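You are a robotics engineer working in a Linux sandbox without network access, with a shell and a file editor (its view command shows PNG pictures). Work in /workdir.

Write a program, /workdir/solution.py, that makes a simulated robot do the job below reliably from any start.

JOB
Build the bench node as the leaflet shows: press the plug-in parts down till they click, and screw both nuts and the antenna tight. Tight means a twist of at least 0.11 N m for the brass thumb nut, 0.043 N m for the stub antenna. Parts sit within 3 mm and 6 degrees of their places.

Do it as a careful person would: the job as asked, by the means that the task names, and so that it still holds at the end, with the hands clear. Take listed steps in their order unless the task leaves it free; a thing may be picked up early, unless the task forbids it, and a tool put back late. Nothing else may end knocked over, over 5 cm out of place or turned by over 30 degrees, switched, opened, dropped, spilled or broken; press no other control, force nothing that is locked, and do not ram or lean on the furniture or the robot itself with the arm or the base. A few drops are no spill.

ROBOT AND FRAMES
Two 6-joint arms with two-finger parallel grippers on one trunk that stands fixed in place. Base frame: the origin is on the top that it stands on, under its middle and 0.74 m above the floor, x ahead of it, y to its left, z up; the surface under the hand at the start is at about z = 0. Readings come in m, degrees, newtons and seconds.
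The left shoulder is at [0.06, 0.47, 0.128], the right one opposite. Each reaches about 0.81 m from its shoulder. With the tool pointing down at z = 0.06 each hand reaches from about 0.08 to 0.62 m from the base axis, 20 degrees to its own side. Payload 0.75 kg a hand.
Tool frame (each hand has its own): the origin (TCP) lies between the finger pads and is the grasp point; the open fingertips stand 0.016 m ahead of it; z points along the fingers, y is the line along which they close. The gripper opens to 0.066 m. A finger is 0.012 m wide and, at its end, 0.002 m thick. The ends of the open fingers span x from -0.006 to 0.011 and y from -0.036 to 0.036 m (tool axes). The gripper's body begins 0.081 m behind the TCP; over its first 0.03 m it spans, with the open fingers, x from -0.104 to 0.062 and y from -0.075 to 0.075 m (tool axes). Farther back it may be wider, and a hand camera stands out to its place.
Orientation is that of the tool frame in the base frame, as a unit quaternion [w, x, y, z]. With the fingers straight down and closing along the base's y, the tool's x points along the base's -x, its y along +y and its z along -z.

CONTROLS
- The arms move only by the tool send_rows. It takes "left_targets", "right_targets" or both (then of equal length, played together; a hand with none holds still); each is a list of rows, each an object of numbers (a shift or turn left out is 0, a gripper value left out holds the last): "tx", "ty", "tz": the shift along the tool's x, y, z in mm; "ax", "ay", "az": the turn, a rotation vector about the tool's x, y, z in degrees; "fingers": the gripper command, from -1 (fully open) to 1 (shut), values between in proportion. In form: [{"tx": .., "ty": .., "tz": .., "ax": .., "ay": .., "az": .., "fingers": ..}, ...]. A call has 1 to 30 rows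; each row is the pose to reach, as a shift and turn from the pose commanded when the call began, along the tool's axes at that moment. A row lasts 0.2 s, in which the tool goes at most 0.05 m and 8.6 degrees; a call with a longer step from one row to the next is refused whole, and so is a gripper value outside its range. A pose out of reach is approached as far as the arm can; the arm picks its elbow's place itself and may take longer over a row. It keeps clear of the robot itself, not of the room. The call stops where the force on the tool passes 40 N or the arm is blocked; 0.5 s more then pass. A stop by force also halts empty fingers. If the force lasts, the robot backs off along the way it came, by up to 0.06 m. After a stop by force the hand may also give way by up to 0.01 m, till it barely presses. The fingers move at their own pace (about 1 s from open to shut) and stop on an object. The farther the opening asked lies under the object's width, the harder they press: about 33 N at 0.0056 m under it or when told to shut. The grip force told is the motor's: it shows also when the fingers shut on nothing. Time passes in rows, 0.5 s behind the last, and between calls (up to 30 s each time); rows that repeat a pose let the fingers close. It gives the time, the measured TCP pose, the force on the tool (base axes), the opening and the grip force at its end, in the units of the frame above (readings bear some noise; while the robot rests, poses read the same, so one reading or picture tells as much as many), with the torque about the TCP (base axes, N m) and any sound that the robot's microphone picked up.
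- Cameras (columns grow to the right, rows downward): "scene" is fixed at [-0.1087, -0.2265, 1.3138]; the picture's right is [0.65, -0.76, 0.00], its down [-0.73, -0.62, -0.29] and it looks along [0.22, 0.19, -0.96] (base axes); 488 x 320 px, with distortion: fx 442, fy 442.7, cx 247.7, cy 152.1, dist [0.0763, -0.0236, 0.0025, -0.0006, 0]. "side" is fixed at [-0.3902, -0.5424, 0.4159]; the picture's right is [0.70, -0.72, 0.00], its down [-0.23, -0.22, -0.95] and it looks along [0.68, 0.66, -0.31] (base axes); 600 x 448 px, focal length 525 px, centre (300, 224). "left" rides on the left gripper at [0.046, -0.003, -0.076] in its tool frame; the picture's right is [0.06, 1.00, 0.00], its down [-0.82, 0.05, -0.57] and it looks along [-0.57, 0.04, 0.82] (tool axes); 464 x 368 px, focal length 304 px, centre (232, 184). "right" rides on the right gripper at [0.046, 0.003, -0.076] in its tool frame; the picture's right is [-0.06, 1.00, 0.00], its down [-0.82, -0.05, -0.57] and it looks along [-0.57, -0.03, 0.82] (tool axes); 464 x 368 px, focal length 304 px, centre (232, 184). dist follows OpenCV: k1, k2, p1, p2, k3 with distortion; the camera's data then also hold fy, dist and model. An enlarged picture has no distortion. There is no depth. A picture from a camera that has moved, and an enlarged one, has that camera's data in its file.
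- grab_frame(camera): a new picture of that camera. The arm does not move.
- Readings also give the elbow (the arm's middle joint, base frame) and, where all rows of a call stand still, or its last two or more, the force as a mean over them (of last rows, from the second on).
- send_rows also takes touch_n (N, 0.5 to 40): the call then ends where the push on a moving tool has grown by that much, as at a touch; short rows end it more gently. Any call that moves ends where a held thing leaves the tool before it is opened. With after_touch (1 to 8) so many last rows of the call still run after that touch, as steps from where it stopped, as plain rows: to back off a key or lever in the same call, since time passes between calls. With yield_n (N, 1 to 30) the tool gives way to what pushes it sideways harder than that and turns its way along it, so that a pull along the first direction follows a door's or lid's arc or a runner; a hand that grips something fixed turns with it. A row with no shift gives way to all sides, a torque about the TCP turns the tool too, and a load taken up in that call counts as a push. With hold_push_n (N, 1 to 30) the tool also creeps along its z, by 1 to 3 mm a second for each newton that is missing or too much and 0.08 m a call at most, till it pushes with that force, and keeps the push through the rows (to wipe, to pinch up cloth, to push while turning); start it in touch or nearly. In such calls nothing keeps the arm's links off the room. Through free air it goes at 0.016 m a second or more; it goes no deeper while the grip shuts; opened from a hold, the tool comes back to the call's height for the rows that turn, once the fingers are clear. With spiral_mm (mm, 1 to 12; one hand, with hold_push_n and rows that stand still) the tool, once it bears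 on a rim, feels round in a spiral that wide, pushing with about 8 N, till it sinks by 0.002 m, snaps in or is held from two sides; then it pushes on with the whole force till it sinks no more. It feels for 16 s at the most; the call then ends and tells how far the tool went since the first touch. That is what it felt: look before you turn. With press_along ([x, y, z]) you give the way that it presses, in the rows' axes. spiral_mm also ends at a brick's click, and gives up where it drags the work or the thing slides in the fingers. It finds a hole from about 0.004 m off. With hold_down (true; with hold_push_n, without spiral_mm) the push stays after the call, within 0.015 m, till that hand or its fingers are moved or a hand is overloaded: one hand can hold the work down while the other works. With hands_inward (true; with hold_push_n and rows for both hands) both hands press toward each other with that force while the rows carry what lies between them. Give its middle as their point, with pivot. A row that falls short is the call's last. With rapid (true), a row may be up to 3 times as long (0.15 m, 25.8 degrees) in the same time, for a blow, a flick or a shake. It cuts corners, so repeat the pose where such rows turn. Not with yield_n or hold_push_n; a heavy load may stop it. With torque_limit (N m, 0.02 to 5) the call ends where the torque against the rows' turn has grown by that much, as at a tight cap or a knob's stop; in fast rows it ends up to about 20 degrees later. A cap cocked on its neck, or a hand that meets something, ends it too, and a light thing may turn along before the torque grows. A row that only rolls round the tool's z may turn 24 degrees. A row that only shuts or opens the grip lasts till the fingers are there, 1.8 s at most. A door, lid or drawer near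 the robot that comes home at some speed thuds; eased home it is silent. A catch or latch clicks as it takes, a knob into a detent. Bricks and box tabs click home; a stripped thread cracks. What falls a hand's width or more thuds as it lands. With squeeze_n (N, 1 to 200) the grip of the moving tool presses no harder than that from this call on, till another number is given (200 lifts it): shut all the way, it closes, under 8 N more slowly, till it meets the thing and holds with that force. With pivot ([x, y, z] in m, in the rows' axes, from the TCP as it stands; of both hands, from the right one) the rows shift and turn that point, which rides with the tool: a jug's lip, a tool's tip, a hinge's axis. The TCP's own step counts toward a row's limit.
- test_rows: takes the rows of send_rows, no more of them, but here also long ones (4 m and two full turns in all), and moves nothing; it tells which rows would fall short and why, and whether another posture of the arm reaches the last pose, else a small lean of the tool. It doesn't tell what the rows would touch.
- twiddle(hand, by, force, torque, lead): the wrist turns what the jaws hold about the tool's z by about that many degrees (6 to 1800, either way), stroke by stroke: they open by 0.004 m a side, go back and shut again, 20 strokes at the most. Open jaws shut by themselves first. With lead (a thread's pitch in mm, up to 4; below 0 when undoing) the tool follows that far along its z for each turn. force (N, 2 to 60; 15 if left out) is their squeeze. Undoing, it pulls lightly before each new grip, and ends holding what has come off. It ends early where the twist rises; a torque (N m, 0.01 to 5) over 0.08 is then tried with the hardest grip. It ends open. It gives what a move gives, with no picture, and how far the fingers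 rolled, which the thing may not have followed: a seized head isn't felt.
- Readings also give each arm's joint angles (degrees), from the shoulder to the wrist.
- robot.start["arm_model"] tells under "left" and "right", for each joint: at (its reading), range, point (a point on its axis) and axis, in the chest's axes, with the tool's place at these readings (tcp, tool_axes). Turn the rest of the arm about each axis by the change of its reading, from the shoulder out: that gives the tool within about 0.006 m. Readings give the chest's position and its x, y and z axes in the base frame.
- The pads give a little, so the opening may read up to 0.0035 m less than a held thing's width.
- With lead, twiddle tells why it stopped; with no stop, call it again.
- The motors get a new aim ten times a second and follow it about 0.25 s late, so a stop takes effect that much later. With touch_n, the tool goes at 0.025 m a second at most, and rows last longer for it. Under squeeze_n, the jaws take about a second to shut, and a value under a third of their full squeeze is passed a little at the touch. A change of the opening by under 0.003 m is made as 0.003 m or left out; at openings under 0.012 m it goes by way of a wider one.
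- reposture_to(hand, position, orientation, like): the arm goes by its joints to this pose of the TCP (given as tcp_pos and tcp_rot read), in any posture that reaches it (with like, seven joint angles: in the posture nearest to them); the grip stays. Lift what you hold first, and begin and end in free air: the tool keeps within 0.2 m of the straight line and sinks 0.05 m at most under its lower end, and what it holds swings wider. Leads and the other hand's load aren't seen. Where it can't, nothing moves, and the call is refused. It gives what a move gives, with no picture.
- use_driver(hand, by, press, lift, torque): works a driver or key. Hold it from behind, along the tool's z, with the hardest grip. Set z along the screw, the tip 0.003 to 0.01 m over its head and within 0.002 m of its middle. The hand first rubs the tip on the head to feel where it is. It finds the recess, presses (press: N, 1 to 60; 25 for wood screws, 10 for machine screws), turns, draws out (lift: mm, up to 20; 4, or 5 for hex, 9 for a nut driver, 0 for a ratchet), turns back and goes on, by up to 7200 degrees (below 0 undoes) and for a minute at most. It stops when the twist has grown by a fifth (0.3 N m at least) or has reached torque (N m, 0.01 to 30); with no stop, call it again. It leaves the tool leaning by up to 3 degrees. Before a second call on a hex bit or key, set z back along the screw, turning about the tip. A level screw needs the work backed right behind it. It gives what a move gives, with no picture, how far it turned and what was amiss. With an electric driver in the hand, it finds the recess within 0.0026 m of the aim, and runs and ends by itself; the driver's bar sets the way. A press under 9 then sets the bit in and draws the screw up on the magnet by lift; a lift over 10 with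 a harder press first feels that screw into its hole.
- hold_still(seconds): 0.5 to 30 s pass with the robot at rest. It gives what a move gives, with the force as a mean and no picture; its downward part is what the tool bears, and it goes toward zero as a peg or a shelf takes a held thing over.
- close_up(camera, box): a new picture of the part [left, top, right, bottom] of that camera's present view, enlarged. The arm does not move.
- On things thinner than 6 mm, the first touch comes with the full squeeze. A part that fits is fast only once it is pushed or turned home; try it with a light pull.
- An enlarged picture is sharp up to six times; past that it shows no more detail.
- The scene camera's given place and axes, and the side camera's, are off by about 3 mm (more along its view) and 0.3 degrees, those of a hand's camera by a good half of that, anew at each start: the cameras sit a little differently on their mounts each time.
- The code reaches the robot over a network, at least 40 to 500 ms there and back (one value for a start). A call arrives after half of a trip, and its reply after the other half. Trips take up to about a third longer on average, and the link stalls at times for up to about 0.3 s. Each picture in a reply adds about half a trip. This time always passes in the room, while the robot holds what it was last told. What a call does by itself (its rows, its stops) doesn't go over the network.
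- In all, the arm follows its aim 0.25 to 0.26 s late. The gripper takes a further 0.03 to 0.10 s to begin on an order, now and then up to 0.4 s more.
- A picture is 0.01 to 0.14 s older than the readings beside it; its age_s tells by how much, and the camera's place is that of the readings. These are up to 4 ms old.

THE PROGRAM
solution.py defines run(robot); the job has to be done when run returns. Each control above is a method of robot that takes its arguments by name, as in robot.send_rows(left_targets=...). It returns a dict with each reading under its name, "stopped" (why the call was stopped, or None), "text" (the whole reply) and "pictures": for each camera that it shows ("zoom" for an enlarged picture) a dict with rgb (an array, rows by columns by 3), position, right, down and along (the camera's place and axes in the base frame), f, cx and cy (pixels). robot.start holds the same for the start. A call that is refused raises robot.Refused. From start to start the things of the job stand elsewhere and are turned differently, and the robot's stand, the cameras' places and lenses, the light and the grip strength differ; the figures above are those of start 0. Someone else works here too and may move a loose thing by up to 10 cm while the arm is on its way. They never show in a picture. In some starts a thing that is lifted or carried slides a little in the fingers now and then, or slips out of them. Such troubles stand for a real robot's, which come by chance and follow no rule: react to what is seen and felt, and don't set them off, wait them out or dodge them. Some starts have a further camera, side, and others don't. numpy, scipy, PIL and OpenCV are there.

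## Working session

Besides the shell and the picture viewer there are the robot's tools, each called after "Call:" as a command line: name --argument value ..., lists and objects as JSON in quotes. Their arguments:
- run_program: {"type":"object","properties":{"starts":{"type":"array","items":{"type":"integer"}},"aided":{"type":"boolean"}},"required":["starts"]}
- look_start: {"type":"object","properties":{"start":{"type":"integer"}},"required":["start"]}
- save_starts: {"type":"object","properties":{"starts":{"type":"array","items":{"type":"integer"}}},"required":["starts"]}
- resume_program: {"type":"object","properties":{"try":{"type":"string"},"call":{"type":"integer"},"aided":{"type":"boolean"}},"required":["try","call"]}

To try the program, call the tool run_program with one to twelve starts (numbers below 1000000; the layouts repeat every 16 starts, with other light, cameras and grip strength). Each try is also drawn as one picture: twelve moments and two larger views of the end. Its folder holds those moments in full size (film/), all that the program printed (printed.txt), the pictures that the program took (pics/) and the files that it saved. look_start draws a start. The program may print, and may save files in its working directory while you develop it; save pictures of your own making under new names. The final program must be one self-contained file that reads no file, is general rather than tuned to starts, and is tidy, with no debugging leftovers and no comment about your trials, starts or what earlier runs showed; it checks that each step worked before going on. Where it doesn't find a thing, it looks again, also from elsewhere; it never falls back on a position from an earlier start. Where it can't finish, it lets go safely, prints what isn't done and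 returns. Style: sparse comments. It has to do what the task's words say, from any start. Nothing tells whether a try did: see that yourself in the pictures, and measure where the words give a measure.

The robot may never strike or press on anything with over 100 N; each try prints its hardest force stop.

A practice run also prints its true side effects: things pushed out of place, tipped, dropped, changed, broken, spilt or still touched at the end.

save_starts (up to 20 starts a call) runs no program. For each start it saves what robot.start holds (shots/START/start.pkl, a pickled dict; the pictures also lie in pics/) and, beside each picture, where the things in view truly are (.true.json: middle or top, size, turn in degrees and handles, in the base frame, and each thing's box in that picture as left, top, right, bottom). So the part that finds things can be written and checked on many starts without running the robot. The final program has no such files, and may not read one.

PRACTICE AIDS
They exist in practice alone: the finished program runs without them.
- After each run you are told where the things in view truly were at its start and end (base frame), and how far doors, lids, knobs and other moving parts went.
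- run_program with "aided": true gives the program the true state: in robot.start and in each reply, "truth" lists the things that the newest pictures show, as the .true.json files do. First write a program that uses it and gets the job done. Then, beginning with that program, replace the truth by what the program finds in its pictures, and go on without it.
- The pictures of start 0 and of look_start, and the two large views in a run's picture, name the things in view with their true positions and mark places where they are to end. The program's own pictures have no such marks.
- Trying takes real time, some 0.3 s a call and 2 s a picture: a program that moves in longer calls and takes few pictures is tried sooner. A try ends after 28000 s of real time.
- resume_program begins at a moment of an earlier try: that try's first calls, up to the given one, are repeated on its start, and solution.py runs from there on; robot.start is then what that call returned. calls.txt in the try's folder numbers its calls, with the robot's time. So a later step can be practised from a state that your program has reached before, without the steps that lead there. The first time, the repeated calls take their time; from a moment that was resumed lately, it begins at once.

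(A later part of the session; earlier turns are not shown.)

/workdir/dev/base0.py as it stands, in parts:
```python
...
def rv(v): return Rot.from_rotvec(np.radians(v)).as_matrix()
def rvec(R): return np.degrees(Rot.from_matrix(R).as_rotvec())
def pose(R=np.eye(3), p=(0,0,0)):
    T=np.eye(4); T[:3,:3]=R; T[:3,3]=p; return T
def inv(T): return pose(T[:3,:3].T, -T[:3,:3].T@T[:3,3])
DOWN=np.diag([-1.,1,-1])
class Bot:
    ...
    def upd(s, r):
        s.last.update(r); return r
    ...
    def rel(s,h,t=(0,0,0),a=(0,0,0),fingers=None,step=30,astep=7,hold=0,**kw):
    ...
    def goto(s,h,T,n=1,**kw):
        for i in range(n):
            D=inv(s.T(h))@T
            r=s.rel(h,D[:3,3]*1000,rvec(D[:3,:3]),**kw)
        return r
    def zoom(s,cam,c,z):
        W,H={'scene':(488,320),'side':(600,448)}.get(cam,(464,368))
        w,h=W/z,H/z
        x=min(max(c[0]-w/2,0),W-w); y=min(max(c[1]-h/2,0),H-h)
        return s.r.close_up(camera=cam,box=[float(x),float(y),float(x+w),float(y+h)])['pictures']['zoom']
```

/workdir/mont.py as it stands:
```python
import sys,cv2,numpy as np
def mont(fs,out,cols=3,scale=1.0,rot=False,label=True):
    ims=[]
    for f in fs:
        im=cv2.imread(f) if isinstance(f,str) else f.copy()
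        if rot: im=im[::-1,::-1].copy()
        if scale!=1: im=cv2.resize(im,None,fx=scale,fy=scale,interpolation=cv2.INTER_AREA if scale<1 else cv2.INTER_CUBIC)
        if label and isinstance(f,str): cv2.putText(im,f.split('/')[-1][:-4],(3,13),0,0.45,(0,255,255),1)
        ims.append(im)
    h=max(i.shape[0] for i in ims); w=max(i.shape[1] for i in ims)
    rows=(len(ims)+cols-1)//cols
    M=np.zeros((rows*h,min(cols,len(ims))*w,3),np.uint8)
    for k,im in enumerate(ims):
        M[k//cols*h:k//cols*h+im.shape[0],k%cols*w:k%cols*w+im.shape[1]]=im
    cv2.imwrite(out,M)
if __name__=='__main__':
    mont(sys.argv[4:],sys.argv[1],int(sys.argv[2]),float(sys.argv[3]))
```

View /tmp/m.png

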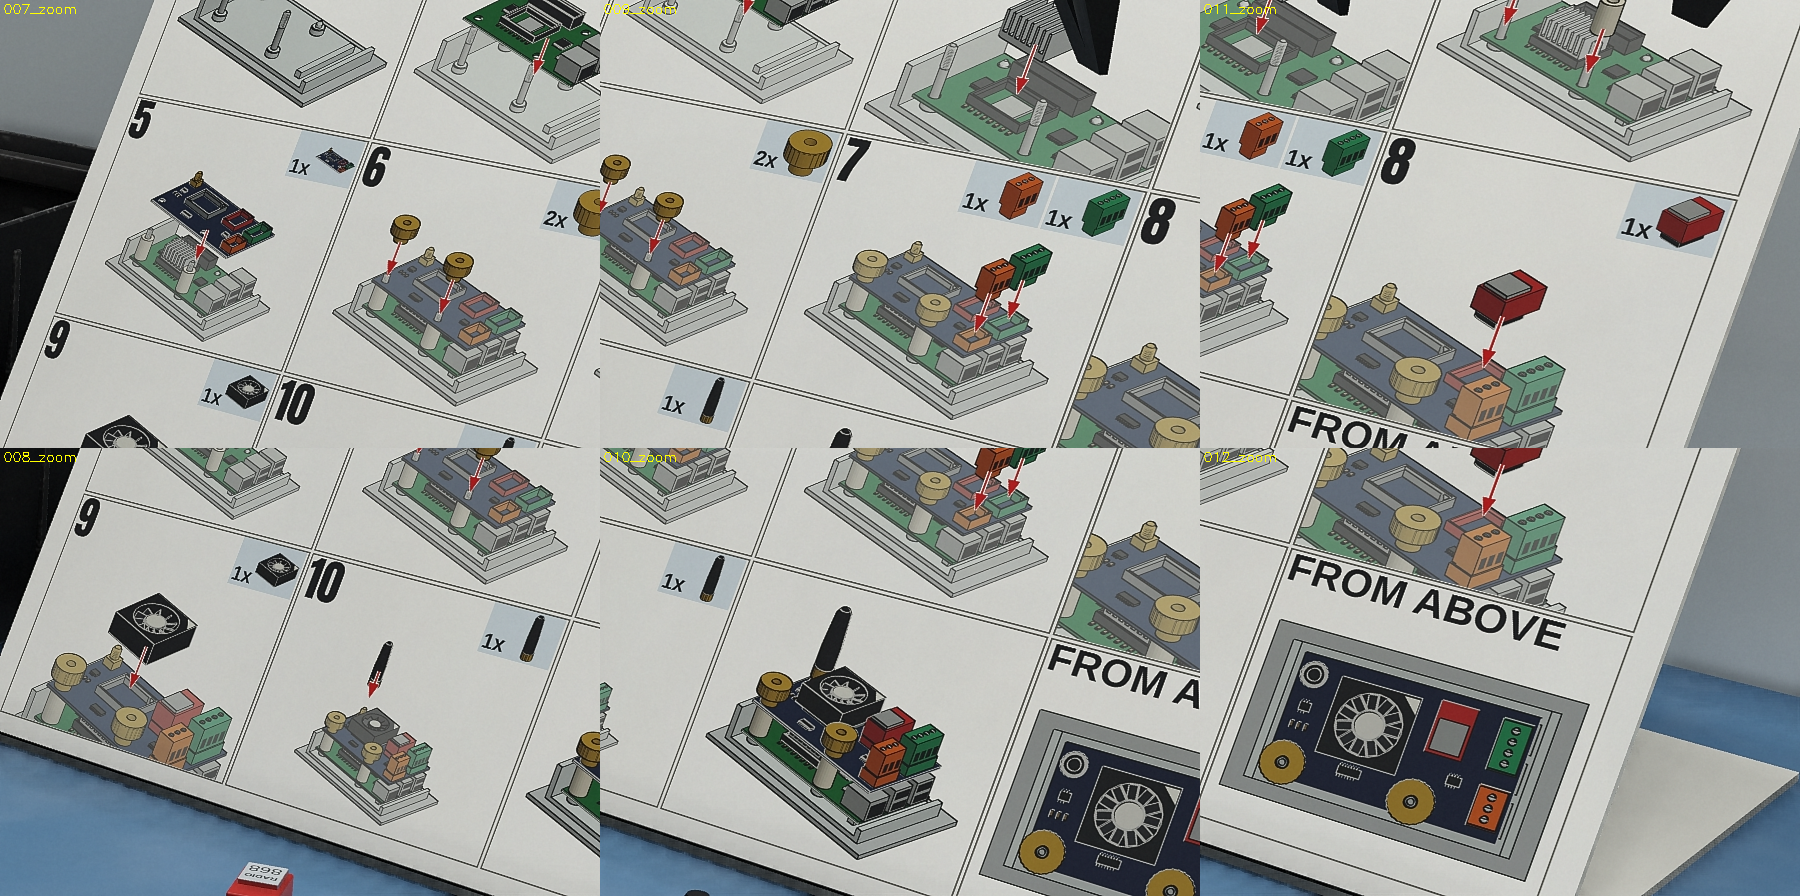

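```bash
cd /workdir; cat >> dev/base0.py <<'E'
    def long(s,h,T,**kw):
        D=inv(s.T(h))@T
        n=int(np.ceil(max(np.linalg.norm(rvec(D[:3,:3]))/180,np.linalg.norm(D[:3,3])/0.8,1)))
        return s.goto(h,T,**kw)
    def project(s,h,P):
        T=s.T(h)@CAM[h]
        q=T[:3,:3].T@(np.array(P)-T[:3,3])
        return np.array([232+303.6*q[0]/q[2],184+303.6*q[1]/q[2]])
    def view(s,h,P,az,tilt,dist):
        # tool leans by tilt; az = direction in which the camera looks
        R=rv([0,0,az])@rv([0,-tilt,0])@DOWN
        d=R@CAM[h][:3,:3]@np.array([0,-0.12,1.])
        c=np.array(P)-d/np.linalg.norm(d)*dist
        return pose(R,c-R@CAM[h][:3,3])
def _cam(sg):
    r=np.array([0.06*sg,1,0]); a=np.array([-0.567,0.035*sg,0.823]); a/=np.linalg.norm(a); r-=a*(r@a); r/=np.linalg.norm(r)
    return pose(np.c_[r,np.cross(a,r),a],(0.046,-0.003*sg,-0.076))
CAM={'left':_cam(1),'right':_cam(-1)}
E
cat > dev/e2.py <<'E'
def run(robot):
    b=Bot(robot)
    for h in ('left','right'):
        p=robot.start['pictures'][h]
        print(inv(b.T(h))@pose(np.c_[p['right'],p['down'],p['along']],p['position']))
    b.goto('left',pose(DOWN,(0.25,0.3,0.2)))
    b.goto('right',pose(DOWN,(0.2,-0.35,0.2)))
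    for c in [(440,150),(500,155),(550,165)]:
        b.zoom('side',c,6)
    def tour(h,name,P,views,z):
        for az,tilt,d in views:
            T=b.view(h,P,az,tilt,d)
            U=b.T(h); U[2,3]=max(U[2,3],0.13); b.goto(h,U)
            U=T.copy(); U[2,3]=max(U[2,3],0.13); b.goto(h,U)
            r=b.goto(h,T,n=2)
            print(name,az,tilt,b.T(h)[:3,3],T[:3,3],r['stopped'])
            b.zoom(h,b.project(h,P),z)
    V=[(-130,0,0.22),(-45,-30,0.22),(-45,25,0.24),(45,0,0.22)]
    tour('left','chassis',(0.186,0.263,0.015),V,2)
    tour('left','ctrl',(0.345,0.203,0.012),V,2.4)
    tour('left','comp',(0.255,0.019,0.03),V,2.4)
    tour('left','cooler',(0.442,0.116,0.008),[(-100,0,0.18),(-45,30,0.2),(0,0,0.18)],4)
    tour('left','plug3',(0.174,0.061,0.006),[(-150,0,0.18),(-90,30,0.2),(-45,-30,0.2),(45,0,0.18)],4)
    b.goto('left',pose(DOWN,(0.25,0.3,0.2)))
    tour('right','plug4',(0.315,-0.246,0.006),[(130,0,0.2),(45,30,0.2),(45,-30,0.2),(-45,0,0.2)],4)
    tour('right','fan',(0.271,-0.121,0.01),[(130,0,0.2),(80,30,0.22),(45,-30,0.2),(-45,0,0.2)],3.5)
    tour('right','radio',(0.423,-0.058,0.01),[(110,0,0.2),(45,30,0.22),(0,0,0.2)],4)
E
cat dev/base0.py dev/e2.py > solution.py
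```

```text
(no output)
```

Call:
run_program --starts '[0]'

```text
start 0: the program ran to its end; ended at 192 s after 156 calls; force stops 0; side effects: none; picture: runs/004_start0/film.png
truly, at the start (base frame, m): node chassis middle [0.186, 0.263, 0.021], turned 28.0 degrees; computer board middle [0.255, 0.019, 0.031], turned -84.0 degrees; controller board middle [0.345, 0.203, 0.008], turned -153.0 degrees; nylon spacer middle [0.194, -0.054, 0.01], turned -73.0 degrees; nylon spacer middle [0.262, 0.125, 0.01], turned -107.0 degrees; chip cooler middle [0.442, 0.116, 0.008], turned -161.0 degrees; brass thumb nut middle [0.257, -0.292, 0.008], turned 80.0 degrees; brass thumb nut middle [0.358, -0.102, 0.016], turned -81.0 degrees; four-pole plug middle [0.315, -0.246, 0.006], turned -124.0 degrees; three-pole plug middle [0.174, 0.061, 0.006], turned 102.0 degrees; radio module middle [0.423, -0.058, 0.01], turned 108.0 degrees; clip-in fan middle [0.271, -0.121, 0.01], turned 102.0 degrees; stub antenna middle [0.348, -0.184, 0.033], turned 88.0 degrees; board rest middle [0.335, 0.08, 0.011], turned -90.0 degrees; peg block middle [0.35, -0.106, 0.008], turned -92.0 degrees; board rest middle [0.255, 0.024, 0.011], turned -84.0 degrees
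truly, at the end (base frame, m): node chassis middle [0.186, 0.263, 0.021], turned 28.0 degrees; computer board middle [0.255, 0.019, 0.031], turned -84.0 degrees; controller board middle [0.345, 0.203, 0.008], turned -153.0 degrees; nylon spacer middle [0.194, -0.054, 0.01], turned -73.0 degrees; nylon spacer middle [0.262, 0.125, 0.01], turned -107.0 degrees; chip cooler middle [0.442, 0.116, 0.008], turned -161.0 degrees; brass thumb nut middle [0.257, -0.292, 0.008], turned 80.0 degrees; brass thumb nut middle [0.358, -0.102, 0.016], turned -81.0 degrees; four-pole plug middle [0.315, -0.246, 0.006], turned -124.0 degrees; three-pole plug middle [0.174, 0.061, 0.006], turned 102.0 degrees; radio module middle [0.423, -0.058, 0.01], turned 108.0 degrees; clip-in fan middle [0.271, -0.121, 0.01], turned 102.0 degrees; stub antenna middle [0.348, -0.184, 0.033], turned 88.0 degrees; peg block middle [0.35, -0.106, 0.008], turned -92.0 degrees; board rest middle [0.335, 0.08, 0.011], turned -90.0 degrees; board rest middle [0.255, 0.024, 0.011], turned -84.0 degrees
[[ 0.0608 -0.817  -0.5735  0.0465]
 [ 0.9982  0.0478  0.0378 -0.0025]
 [-0.0035 -0.5747  0.8185 -0.0768]
 [ 0.      0.      0.      1.    ]]
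[[-0.0596 -0.8185 -0.5716  0.0465]
 [ 0.9982 -0.0499 -0.0328  0.0018]
 [-0.0017 -0.5725  0.82   -0.076 ]
 [ 0.      0.      0.      1.    ]]
chassis -130 0 [0.2193 0.3077 0.1345] [0.2196 0.3083 0.1337] None
chassis -45 -30 [0.1913 0.2528 0.1463] [0.1911 0.2532 0.1459] None
chassis -45 25 [0.1203 0.32   0.1327] [0.1004 0.343  0.1108] None
chassis 45 0 [0.1492 0.2197 0.1342] [0.1485 0.2208 0.1337] None
ctrl -130 0 [0.3811 0.2475 0.1309] [0.3786 0.2483 0.1307] None
ctrl -45 -30 [0.3498 0.1929 0.1429] [0.3501 0.1932 0.1429] None
ctrl -45 25 [0.2594 0.2829 0.109 ] [0.2594 0.283  0.1078] None
ctrl 45 0 [0.3093 0.1596 0.1322] [0.3075 0.1608 0.1307] None
comp -130 0 [0.2883 0.0645 0.145 ] [0.2886 0.0643 0.1487] None
comp -45 -30 [0.2669 0.0257 0.1615] [0.2601 0.0092 0.1609] None
comp -45 25 [0.1822 0.088  0.1252] [0.1694 0.099  0.1258] None
comp 45 0 [0.1813 0.0884 0.126 ] [ 0.2175 -0.0232  0.1487] None
cooler -100 0 [0.4481 0.1537 0.0905] [0.4464 0.1535 0.0913] None
cooler -45 30 [0.3758 0.1783 0.0719] [0.3756 0.1785 0.0719] None
cooler 0 0 [0.4031 0.1138 0.0849] [0.4043 0.1138 0.0913] None
plug3 -150 0 [0.2038 0.0827 0.0867] [0.2056 0.0818 0.0893] None
plug3 -90 30 [0.1707 0.1541 0.0683] [0.1712 0.1522 0.0699] None
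plug3 -45 -30 [0.1787 0.052  0.1163] [0.1789 0.0521 0.1169] None
plug3 45 0 [0.1547 0.0333 0.1217] [0.1489 0.0328 0.0893] None
plug4 130 0 [ 0.3448 -0.283   0.1062] [ 0.3431 -0.2838  0.107 ] None
plug4 45 30 [ 0.2484 -0.3083  0.069 ] [ 0.2486 -0.3085  0.0699] None
plug4 45 -30 [ 0.3191 -0.2376  0.1161] [ 0.3199 -0.2371  0.1169] None
plug4 -45 0 [ 0.283  -0.2102  0.109 ] [ 0.2837 -0.2108  0.107 ] None
fan 130 0 [ 0.3004 -0.1575  0.111 ] [ 0.2991 -0.1588  0.111 ] None
fan 80 30 [ 0.2487 -0.2269  0.0836] [ 0.2489 -0.2269  0.0846] None
fan 45 -30 [ 0.2745 -0.1109  0.12  ] [ 0.2759 -0.1121  0.1209] None
fan -45 0 [ 0.2396 -0.0855  0.1107] [ 0.2397 -0.0858  0.111 ] None
radio 110 0 [ 0.4365 -0.1033  0.1089] [ 0.4365 -0.1031  0.111 ] None
radio 45 30 [ 0.3423 -0.1326  0.0809] [ 0.3442 -0.1321  0.0846] None
radio 0 0 [ 0.377  -0.0555  0.1093] [ 0.376  -0.0552  0.111 ] None
```

```bash
cd /workdir; ls runs/004*/pics | grep png | tr '\n' ' '
```

```text
000_left.png 000_right.png 000_scene.png 000_side.png 003_zoom.png 004_zoom.png 005_zoom.png 012_zoom.png 018_zoom.png 024_zoom.png 030_zoom.png 036_zoom.png 042_zoom.png 048_zoom.png 054_zoom.png 060_zoom.png 066_zoom.png 072_zoom.png 077_zoom.png 083_zoom.png 089_zoom.png 095_zoom.png 102_zoom.png 108_zoom.png 114_zoom.png 120_zoom.png 127_zoom.png 133_zoom.png 138_zoom.png 144_zoom.png 150_zoom.png 155_zoom.png 161_zoom.png 167_zoom.png 173_zoom.png 178_zoom.png 184_zoom.png 
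```

```bash
cd /workdir; P=runs/004_start0/pics; python3 mont.py /tmp/m.png 3 1 $P/00[345]_zoom.png; python3 mont.py /tmp/m2.png 4 1 $P/0{12,18,24,30,36,42,48,54,60,66,72,77}_zoom.png; cat runs/004_start0/calls.txt | awk '{printf "%s ",$2}'
```

```text
2.0 4.5 4.6 4.8 5.0 5.9 10.3 11.1 11.9 12.1 12.9 16.1 17.0 17.8 17.9 18.8 20.8 21.7 22.5 22.6 23.5 26.7 27.6 28.4 28.5 29.4 35.2 36.0 36.9 37.0 37.9 41.1 41.9 42.7 42.9 43.8 46.2 47.0 47.8 47.9 48.8 52.2 53.0 53.9 54.0 54.8 60.7 61.6 62.4 62.7 63.6 66.2 67.2 68.0 68.2 69.1 71.1 71.9 72.7 72.8 73.7 74.6 75.4 76.2 76.3 77.2 80.0 81.0 81.8 81.9 83.2 85.6 86.8 87.6 87.7 88.8 91.2 92.2 93.1 93.2 94.3 99.4 100.4 101.2 101.3 102.4 105.1 106.3 107.1 107.2 108.5 111.3 112.2 113.0 113.1 114.1 117.6 118.4 119.2 119.4 122.1 122.9 127.5 128.3 129.2 129.3 130.2 133.4 134.6 135.4 135.6 136.8 139.3 140.1 140.9 141.0 142.0 145.4 146.2 147.1 147.2 148.1 153.8 154.6 155.4 155.6 156.5 158.9 159.9 160.7 160.8 161.9 164.8 165.6 166.4 166.5 167.4 170.8 171.7 172.5 172.6 173.5 178.7 179.7 180.7 180.8 181.7 184.5 185.5 186.3 186.5 187.6 189.8 190.9 191.8 191.9 
```

View /tmp/m.png

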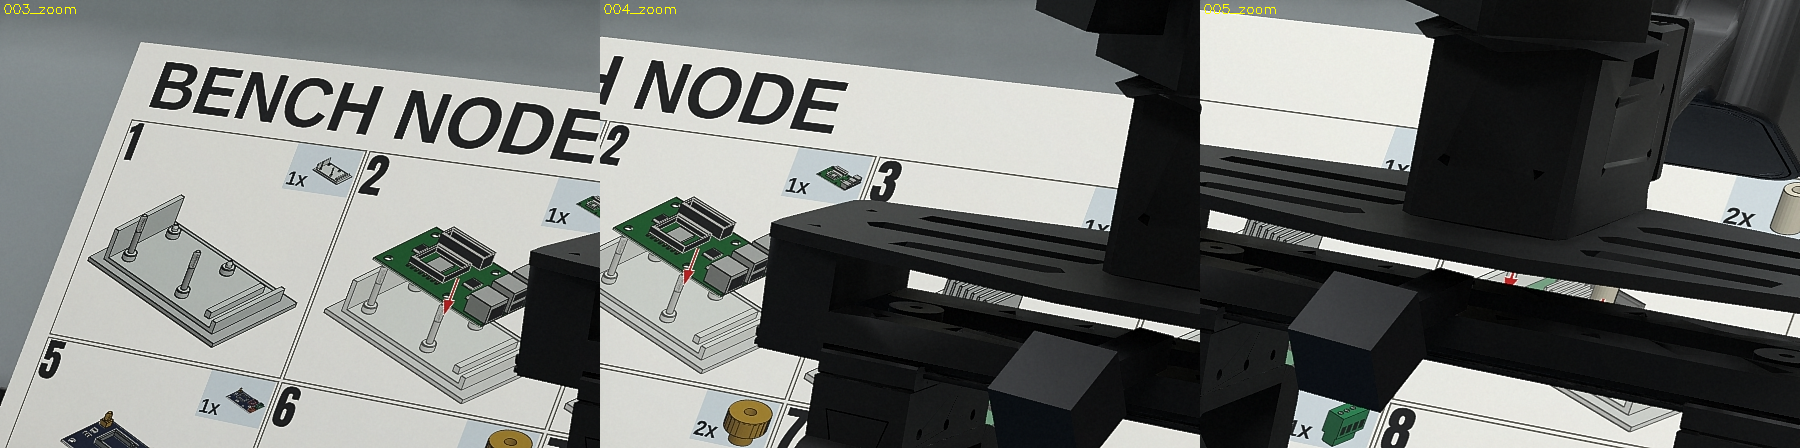

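View /tmp/m2.png

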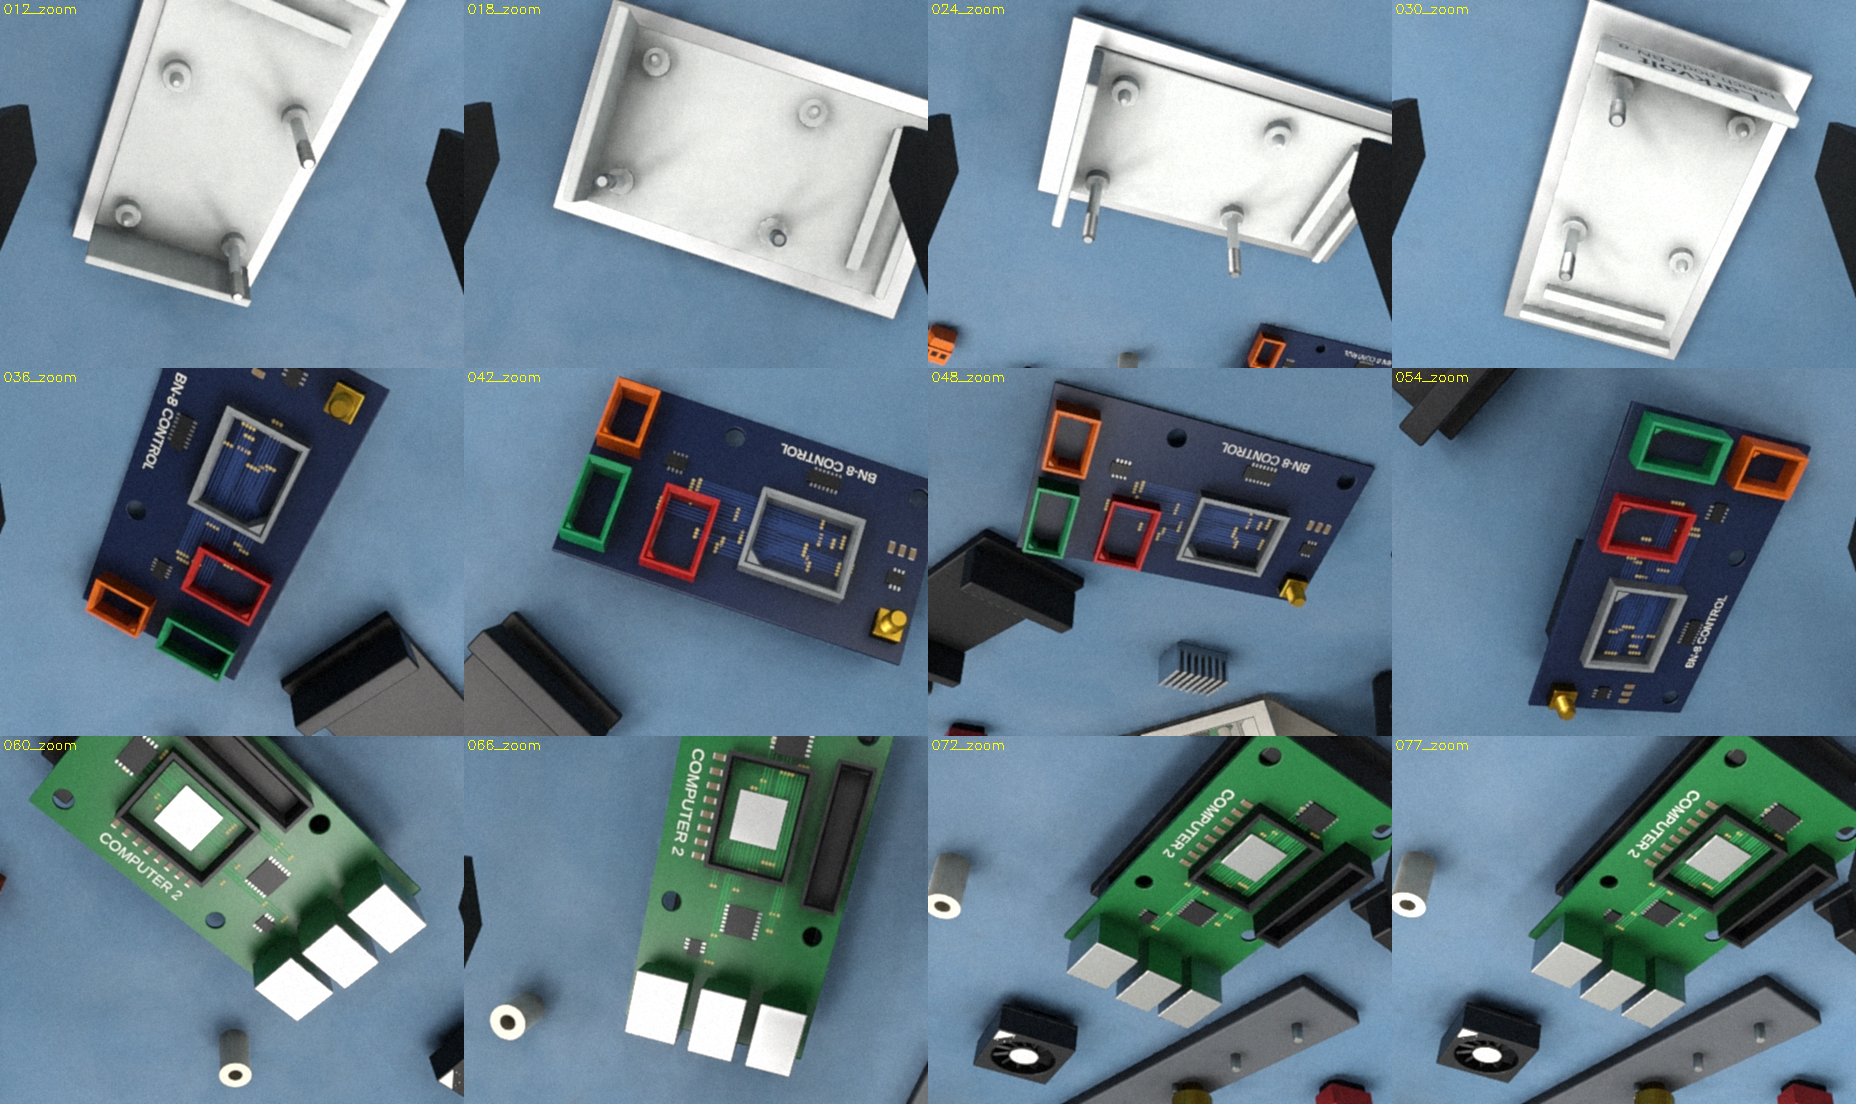

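```bash
cd /workdir; P=runs/004_start0/pics; python3 - <<'E'
import cv2,glob
from mont import mont
fs=sorted(glob.glob('runs/004_start0/pics/*zoom.png'))[15:]
print(fs)
mont(fs,'/tmp/m.png',5,0.8)
E
```

```text
['runs/004_start0/pics/083_zoom.png', 'runs/004_start0/pics/089_zoom.png', 'runs/004_start0/pics/095_zoom.png', 'runs/004_start0/pics/102_zoom.png', 'runs/004_start0/pics/108_zoom.png', 'runs/004_start0/pics/114_zoom.png', 'runs/004_start0/pics/120_zoom.png', 'runs/004_start0/pics/127_zoom.png', 'runs/004_start0/pics/133_zoom.png', 'runs/004_start0/pics/138_zoom.png', 'runs/004_start0/pics/144_zoom.png', 'runs/004_start0/pics/150_zoom.png', 'runs/004_start0/pics/155_zoom.png', 'runs/004_start0/pics/161_zoom.png', 'runs/004_start0/pics/167_zoom.png', 'runs/004_start0/pics/173_zoom.png', 'runs/004_start0/pics/178_zoom.png', 'runs/004_start0/pics/184_zoom.png']
```

View /tmp/m.png

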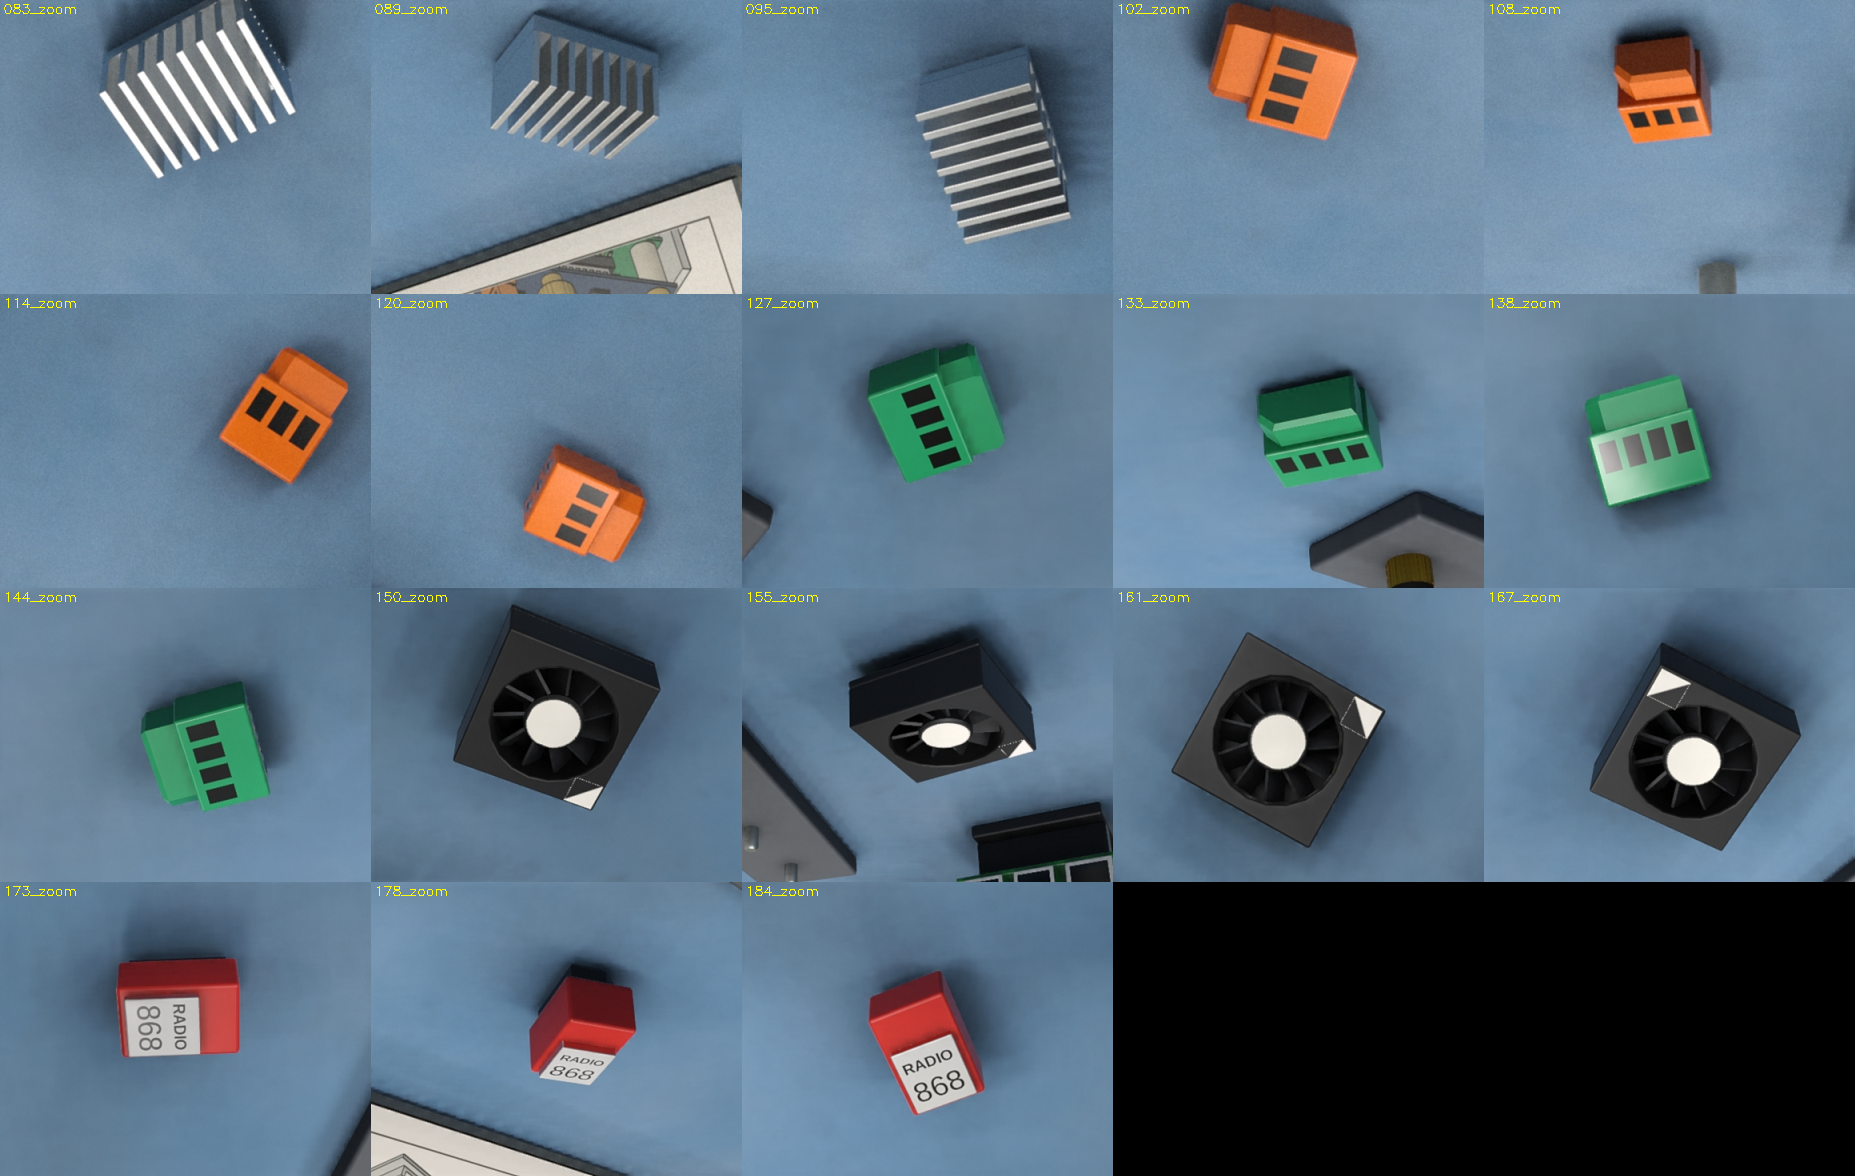

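```bash
cd /workdir; cat > dev/e3.py <<'E'
def run(robot):
    b=Bot(robot); L=[]
    h='right'
    C=b.T(h)
    def log(tag,r):
        L.append((tag,C.copy(),{k:v for k,v in r.items() if k not in('pictures',)}))
    def mv(tag,t=(0,0,0),a=(0,0,0),**kw):
        nonlocal C
        r=b.rel(h,t,a,**kw); C=C@pose(rv(a),np.array(t)/1000); log(tag,r)
    def wait(s):
        r=b.upd(robot.hold_still(seconds=s)); log('wait',r)
    log('start',robot.start); wait(1)
    mv('big',(80,-20,80))
    for i in range(4): wait(0.5)
    wait(2); wait(4)
    for ax in range(3):
        for d in (1,1,1,-1,-1,-1,-1,-1,0.3,0.3):
            t=np.zeros(3); t[ax]=d; mv(f'step{ax}',t)
        wait(1)
    pickle.dump(L,open('log.pkl','wb'))
    rows=[dict(tx=100,ty=-300,tz=0),dict(tx=250,ty=100,tz=50),dict(tx=-400,ty=200,tz=50)]
    r=robot.test_rows(right_targets=rows); print(r)
E
cat dev/base0.py dev/e3.py > solution.py
```

```text
(no output)
```

Call:
run_program --starts '[0,1,2,3]'

```text
start 0: the program ran to its end; ended at 44 s after 42 calls; force stops 0; side effects: none; picture: runs/005_start0/film.png
truly, at the start (base frame, m): node chassis middle [0.186, 0.263, 0.021], turned 28.0 degrees; computer board middle [0.255, 0.019, 0.031], turned -84.0 degrees; controller board middle [0.345, 0.203, 0.008], turned -153.0 degrees; nylon spacer middle [0.194, -0.054, 0.01], turned -73.0 degrees; nylon spacer middle [0.262, 0.125, 0.01], turned -107.0 degrees; chip cooler middle [0.442, 0.116, 0.008], turned -161.0 degrees; brass thumb nut middle [0.257, -0.292, 0.008], turned 80.0 degrees; brass thumb nut middle [0.358, -0.102, 0.016], turned -81.0 degrees; four-pole plug middle [0.315, -0.246, 0.006], turned -124.0 degrees; three-pole plug middle [0.174, 0.061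, 0.006], turned 102.0 degrees; radio module middle [0.423, -0.058, 0.01], turned 108.0 degrees; clip-in fan middle [0.271, -0.121, 0.01], turned 102.0 degrees; stub antenna middle [0.348, -0.184, 0.033], turned 88.0 degrees; board rest middle [0.335, 0.08, 0.011], turned -90.0 degrees; peg block middle [0.35, -0.106, 0.008], turned -92.0 degrees; board rest middle [0.255, 0.024, 0.011], turned -84.0 degrees
truly, at the end (base frame, m): node chassis middle [0.186, 0.263, 0.021], turned 28.0 degrees; computer board middle [0.255, 0.019, 0.031], turned -84.0 degrees; controller board middle [0.345, 0.203, 0.008], turned -153.0 degrees; nylon spacer middle [0.194, -0.054, 0.01], turned -73.0 degrees; nylon spacer middle [0.262, 0.125, 0.01], turned -107.0 degrees; chip cooler middle [0.442, 0.116, 0.008], turned -161.0 degrees; brass thumb nut middle [0.257, -0.292, 0.008], turned 80.0 degrees; brass thumb nut middle [0.358, -0.102, 0.016], turned -81.0 degrees; four-pole plug middle [0.315, -0.246, 0.006], turned -124.0 degrees; three-pole plug middle [0.174, 0.061, 0.006], turned 102.0 degrees; radio module middle [0.423, -0.058, 0.01], turned 108.0 degrees; clip-in fan middle [0.271, -0.121, 0.01], turned 102.0 degrees; stub antenna middle [0.348, -0.184, 0.033], turned 88.0 degrees; peg block middle [0.35, -0.106, 0.008], turned -92.0 degrees; board rest middle [0.335, 0.08, 0.011], turned -90.0 degrees; board rest middle [0.255, 0.024, 0.011], turned -84.0 degrees
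{'stopped': None, 'text': "right hand would fall short: row 2, 3 (row 2: the arm would meet the robot's body; short by 0.276 m and 0.0 degrees; no clear posture reaches the last pose from here)", 'right hand would fall short': "row 2, 3 (row 2: the arm would meet the robot's body; short by 0.276 m and 0.0 degrees; no clear posture reaches the last pose from here)", 'pictures': {}}

start 1: the program ran to its end; ended at 48 s after 42 calls; force stops 0; side effects: none; picture: runs/005_start1/film.png
truly, at the start (base frame, m): node chassis middle [0.254, -0.097, 0.021], turned 99.0 degrees; computer board middle [0.237, 0.062, 0.031], turned -70.0 degrees; controller board middle [0.11, 0.099, 0.008], turned -74.0 degrees; nylon spacer middle [0.332, 0.217, 0.01], turned -58.0 degrees; nylon spacer middle [0.131, -0.164, 0.01], turned 33.0 degrees; chip cooler middle [0.121, -0.05, 0.008], turned 50.0 degrees; brass thumb nut middle [0.265, -0.236, 0.008], turned 30.0 degrees; brass thumb nut middle [0.174, -0.201, 0.008], turned 111.0 degrees; four-pole plug middle [0.129, -0.12, 0.006], turned -163.0 degrees; three-pole plug middle [0.465, -0.243, 0.006], turned 24.0 degrees; radio module middle [0.169, -0.404, 0.01], turned 99.0 degrees; clip-in fan middle [0.414, 0.038, 0.01], turned -1.0 degrees; stub antenna middle [0.359, -0.26, 0.033], turned 96.0 degrees; board rest middle [0.235, 0.067, 0.011], turned -70.0 degrees; board rest middle [0.335, 0.08, 0.011], turned -90.0 degrees; peg block middle [0.351, -0.182, 0.008], turned -84.0 degrees
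truly, at the end (base frame, m): node chassis middle [0.254, -0.097, 0.021], turned 99.0 degrees; computer board middle [0.237, 0.062, 0.031], turned -70.0 degrees; controller board middle [0.11, 0.099, 0.008], turned -74.0 degrees; nylon spacer middle [0.332, 0.217, 0.01], turned -58.0 degrees; nylon spacer middle [0.131, -0.164, 0.01], turned 33.0 degrees; chip cooler middle [0.121, -0.05, 0.008], turned 50.0 degrees; brass thumb nut middle [0.265, -0.236, 0.008], turned 30.0 degrees; brass thumb nut middle [0.174, -0.201, 0.008], turned 111.0 degrees; four-pole plug middle [0.129, -0.12, 0.006], turned -163.0 degrees; three-pole plug middle [0.465, -0.243, 0.006], turned 24.0 degrees; radio module middle [0.169, -0.404, 0.01], turned 99.0 degrees; clip-in fan middle [0.414, 0.038, 0.01], turned -1.0 degrees; stub antenna middle [0.359, -0.26, 0.033], turned 96.0 degrees; board rest middle [0.235, 0.067, 0.011], turned -70.0 degrees; board rest middle [0.335, 0.08, 0.011], turned -90.0 degrees; scrap tray middle [0.27, -0.515, 0.014], turned -90.0 degrees
{'stopped': None, 'text': "right hand would fall short: row 2, 3 (row 2: the arm would meet the robot's body; short by 0.095 m and 0.0 degrees; no clear posture reaches the last pose from here)", 'right hand would fall short': "row 2, 3 (row 2: the arm would meet the robot's body; short by 0.095 m and 0.0 degrees; no clear posture reaches the last pose from here)", 'pictures': {}}

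start 2: the program ran to its end; ended at 47 s after 42 calls; force stops 0; side effects: none; picture: runs/005_start2/film.png
truly, at the start (base frame, m): node chassis middle [0.254, -0.03, 0.021], turned -99.0 degrees; computer board middle [0.257, 0.151, 0.031], turned -85.0 degrees; controller board middle [0.44, 0.207, 0.008], turned 61.0 degrees; nylon spacer middle [0.471, -0.045, 0.01], turned 163.0 degrees; nylon spacer middle [0.245, -0.164, 0.01], turned 32.0 degrees; chip cooler middle [0.064, 0.083, 0.008], turned 137.0 degrees; brass thumb nut middle [0.123, -0.09, 0.008], turned 107.0 degrees; brass thumb nut middle [0.373, -0.2, 0.008], turned 78.0 degrees; four-pole plug middle [0.309, -0.225, 0.006], turned -33.0 degrees; three-pole plug middle [0.137, -0.036, 0.006], turned 127.0 degrees; radio module middle [0.258, -0.261, 0.01], turned -112.0 degrees; clip-in fan middle [0.197, -0.153, 0.01], turned 166.0 degrees; stub antenna middle [0.379, -0.112, 0.033], turned 102.0 degrees; board rest middle [0.335, 0.13, 0.011], turned -90.0 degrees; peg block middle [0.363, -0.036, 0.008], turned -78.0 degrees; board rest middle [0.256, 0.157, 0.011], turned -85.0 degrees
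truly, at the end (base frame, m): node chassis middle [0.254, -0.03, 0.021], turned -99.0 degrees; computer board middle [0.257, 0.151, 0.031], turned -85.0 degrees; controller board middle [0.44, 0.207, 0.008], turned 61.0 degrees; nylon spacer middle [0.471, -0.045, 0.01], turned 163.0 degrees; nylon spacer middle [0.245, -0.164, 0.01], turned 32.0 degrees; chip cooler middle [0.064, 0.083, 0.008], turned 137.0 degrees; brass thumb nut middle [0.123, -0.09, 0.008], turned 107.0 degrees; brass thumb nut middle [0.373, -0.2, 0.008], turned 78.0 degrees; four-pole plug middle [0.309, -0.225, 0.006], turned -33.0 degrees; three-pole plug middle [0.137, -0.036, 0.006], turned 127.0 degrees; radio module middle [0.258, -0.261, 0.01], turned -112.0 degrees; clip-in fan middle [0.197, -0.153, 0.01], turned 166.0 degrees; stub antenna middle [0.379, -0.112, 0.033], turned 102.0 degrees; board rest middle [0.335, 0.13, 0.011], turned -90.0 degrees; peg block middle [0.363, -0.036, 0.008], turned -78.0 degrees; board rest middle [0.256, 0.157, 0.011], turned -85.0 degrees
{'stopped': None, 'text': "right hand would fall short: row 2, 3 (row 2: the arm would meet the robot's body; short by 0.313 m and 0.0 degrees; no clear posture reaches the last pose from here)", 'right hand would fall short': "row 2, 3 (row 2: the arm would meet the robot's body; short by 0.313 m and 0.0 degrees; no clear posture reaches the last pose from here)", 'pictures': {}}

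start 3: the program ran to its end; ended at 50 s after 42 calls; force stops 0; side effects: none; picture: runs/005_start3/film.png
truly, at the start (base frame, m): node chassis middle [0.162, -0.159, 0.021], turned -84.0 degrees; computer board middle [0.262, 0.055, 0.031], turned -88.0 degrees; controller board middle [0.131, 0.005, 0.008], turned 126.0 degrees; nylon spacer middle [0.194, 0.187, 0.01], turned 146.0 degrees; nylon spacer middle [0.43, -0.248, 0.01], turned -127.0 degrees; chip cooler middle [0.414, 0.085, 0.008], turned -106.0 degrees; brass thumb nut middle [0.4, -0.059, 0.008], turned 155.0 degrees; brass thumb nut middle [0.265, -0.041, 0.008], turned 83.0 degrees; four-pole plug middle [0.402, 0.019, 0.006], turned 79.0 degrees; three-pole plug middle [0.31, -0.325, 0.006], turned 62.0 degrees; radio module middle [0.123, -0.311, 0.01], turned -108.0 degrees; clip-in fan middle [0.45, -0.091, 0.01], turned -8.0 degrees; stub antenna middle [0.348, -0.211, 0.033], turned 87.0 degrees; board rest middle [0.262, 0.061, 0.011], turned -88.0 degrees; board rest middle [0.335, 0.08, 0.011], turned -90.0 degrees; peg block middle [0.351, -0.133, 0.008], turned -93.0 degrees
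truly, at the end (base frame, m): node chassis middle [0.162, -0.159, 0.021], turned -84.0 degrees; computer board middle [0.262, 0.055, 0.031], turned -88.0 degrees; controller board middle [0.131, 0.005, 0.008], turned 126.0 degrees; nylon spacer middle [0.194, 0.187, 0.01], turned 146.0 degrees; nylon spacer middle [0.43, -0.248, 0.01], turned -127.0 degrees; chip cooler middle [0.414, 0.085, 0.008], turned -106.0 degrees; brass thumb nut middle [0.4, -0.059, 0.008], turned 155.0 degrees; brass thumb nut middle [0.265, -0.041, 0.008], turned 83.0 degrees; four-pole plug middle [0.402, 0.019, 0.006], turned 79.0 degrees; three-pole plug middle [0.31, -0.325, 0.006], turned 62.0 degrees; radio module middle [0.123, -0.311, 0.01], turned -108.0 degrees; clip-in fan middle [0.45, -0.091, 0.01], turned -8.0 degrees; stub antenna middle [0.348, -0.211, 0.033], turned 87.0 degrees; board rest middle [0.262, 0.061, 0.011], turned -88.0 degrees; board rest middle [0.335, 0.08, 0.011], turned -90.0 degrees; scrap tray middle [0.27, -0.515, 0.014], turned -90.0 degrees
{'stopped': None, 'text': "right hand would fall short: row 2, 3 (row 2: the arm would meet the robot's body; short by 0.249 m and 0.0 degrees; no clear posture reaches the last pose from here)", 'right hand would fall short': "row 2, 3 (row 2: the arm would meet the robot's body; short by 0.249 m and 0.0 degrees; no clear posture reaches the last pose from here)", 'pictures': {}}
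```

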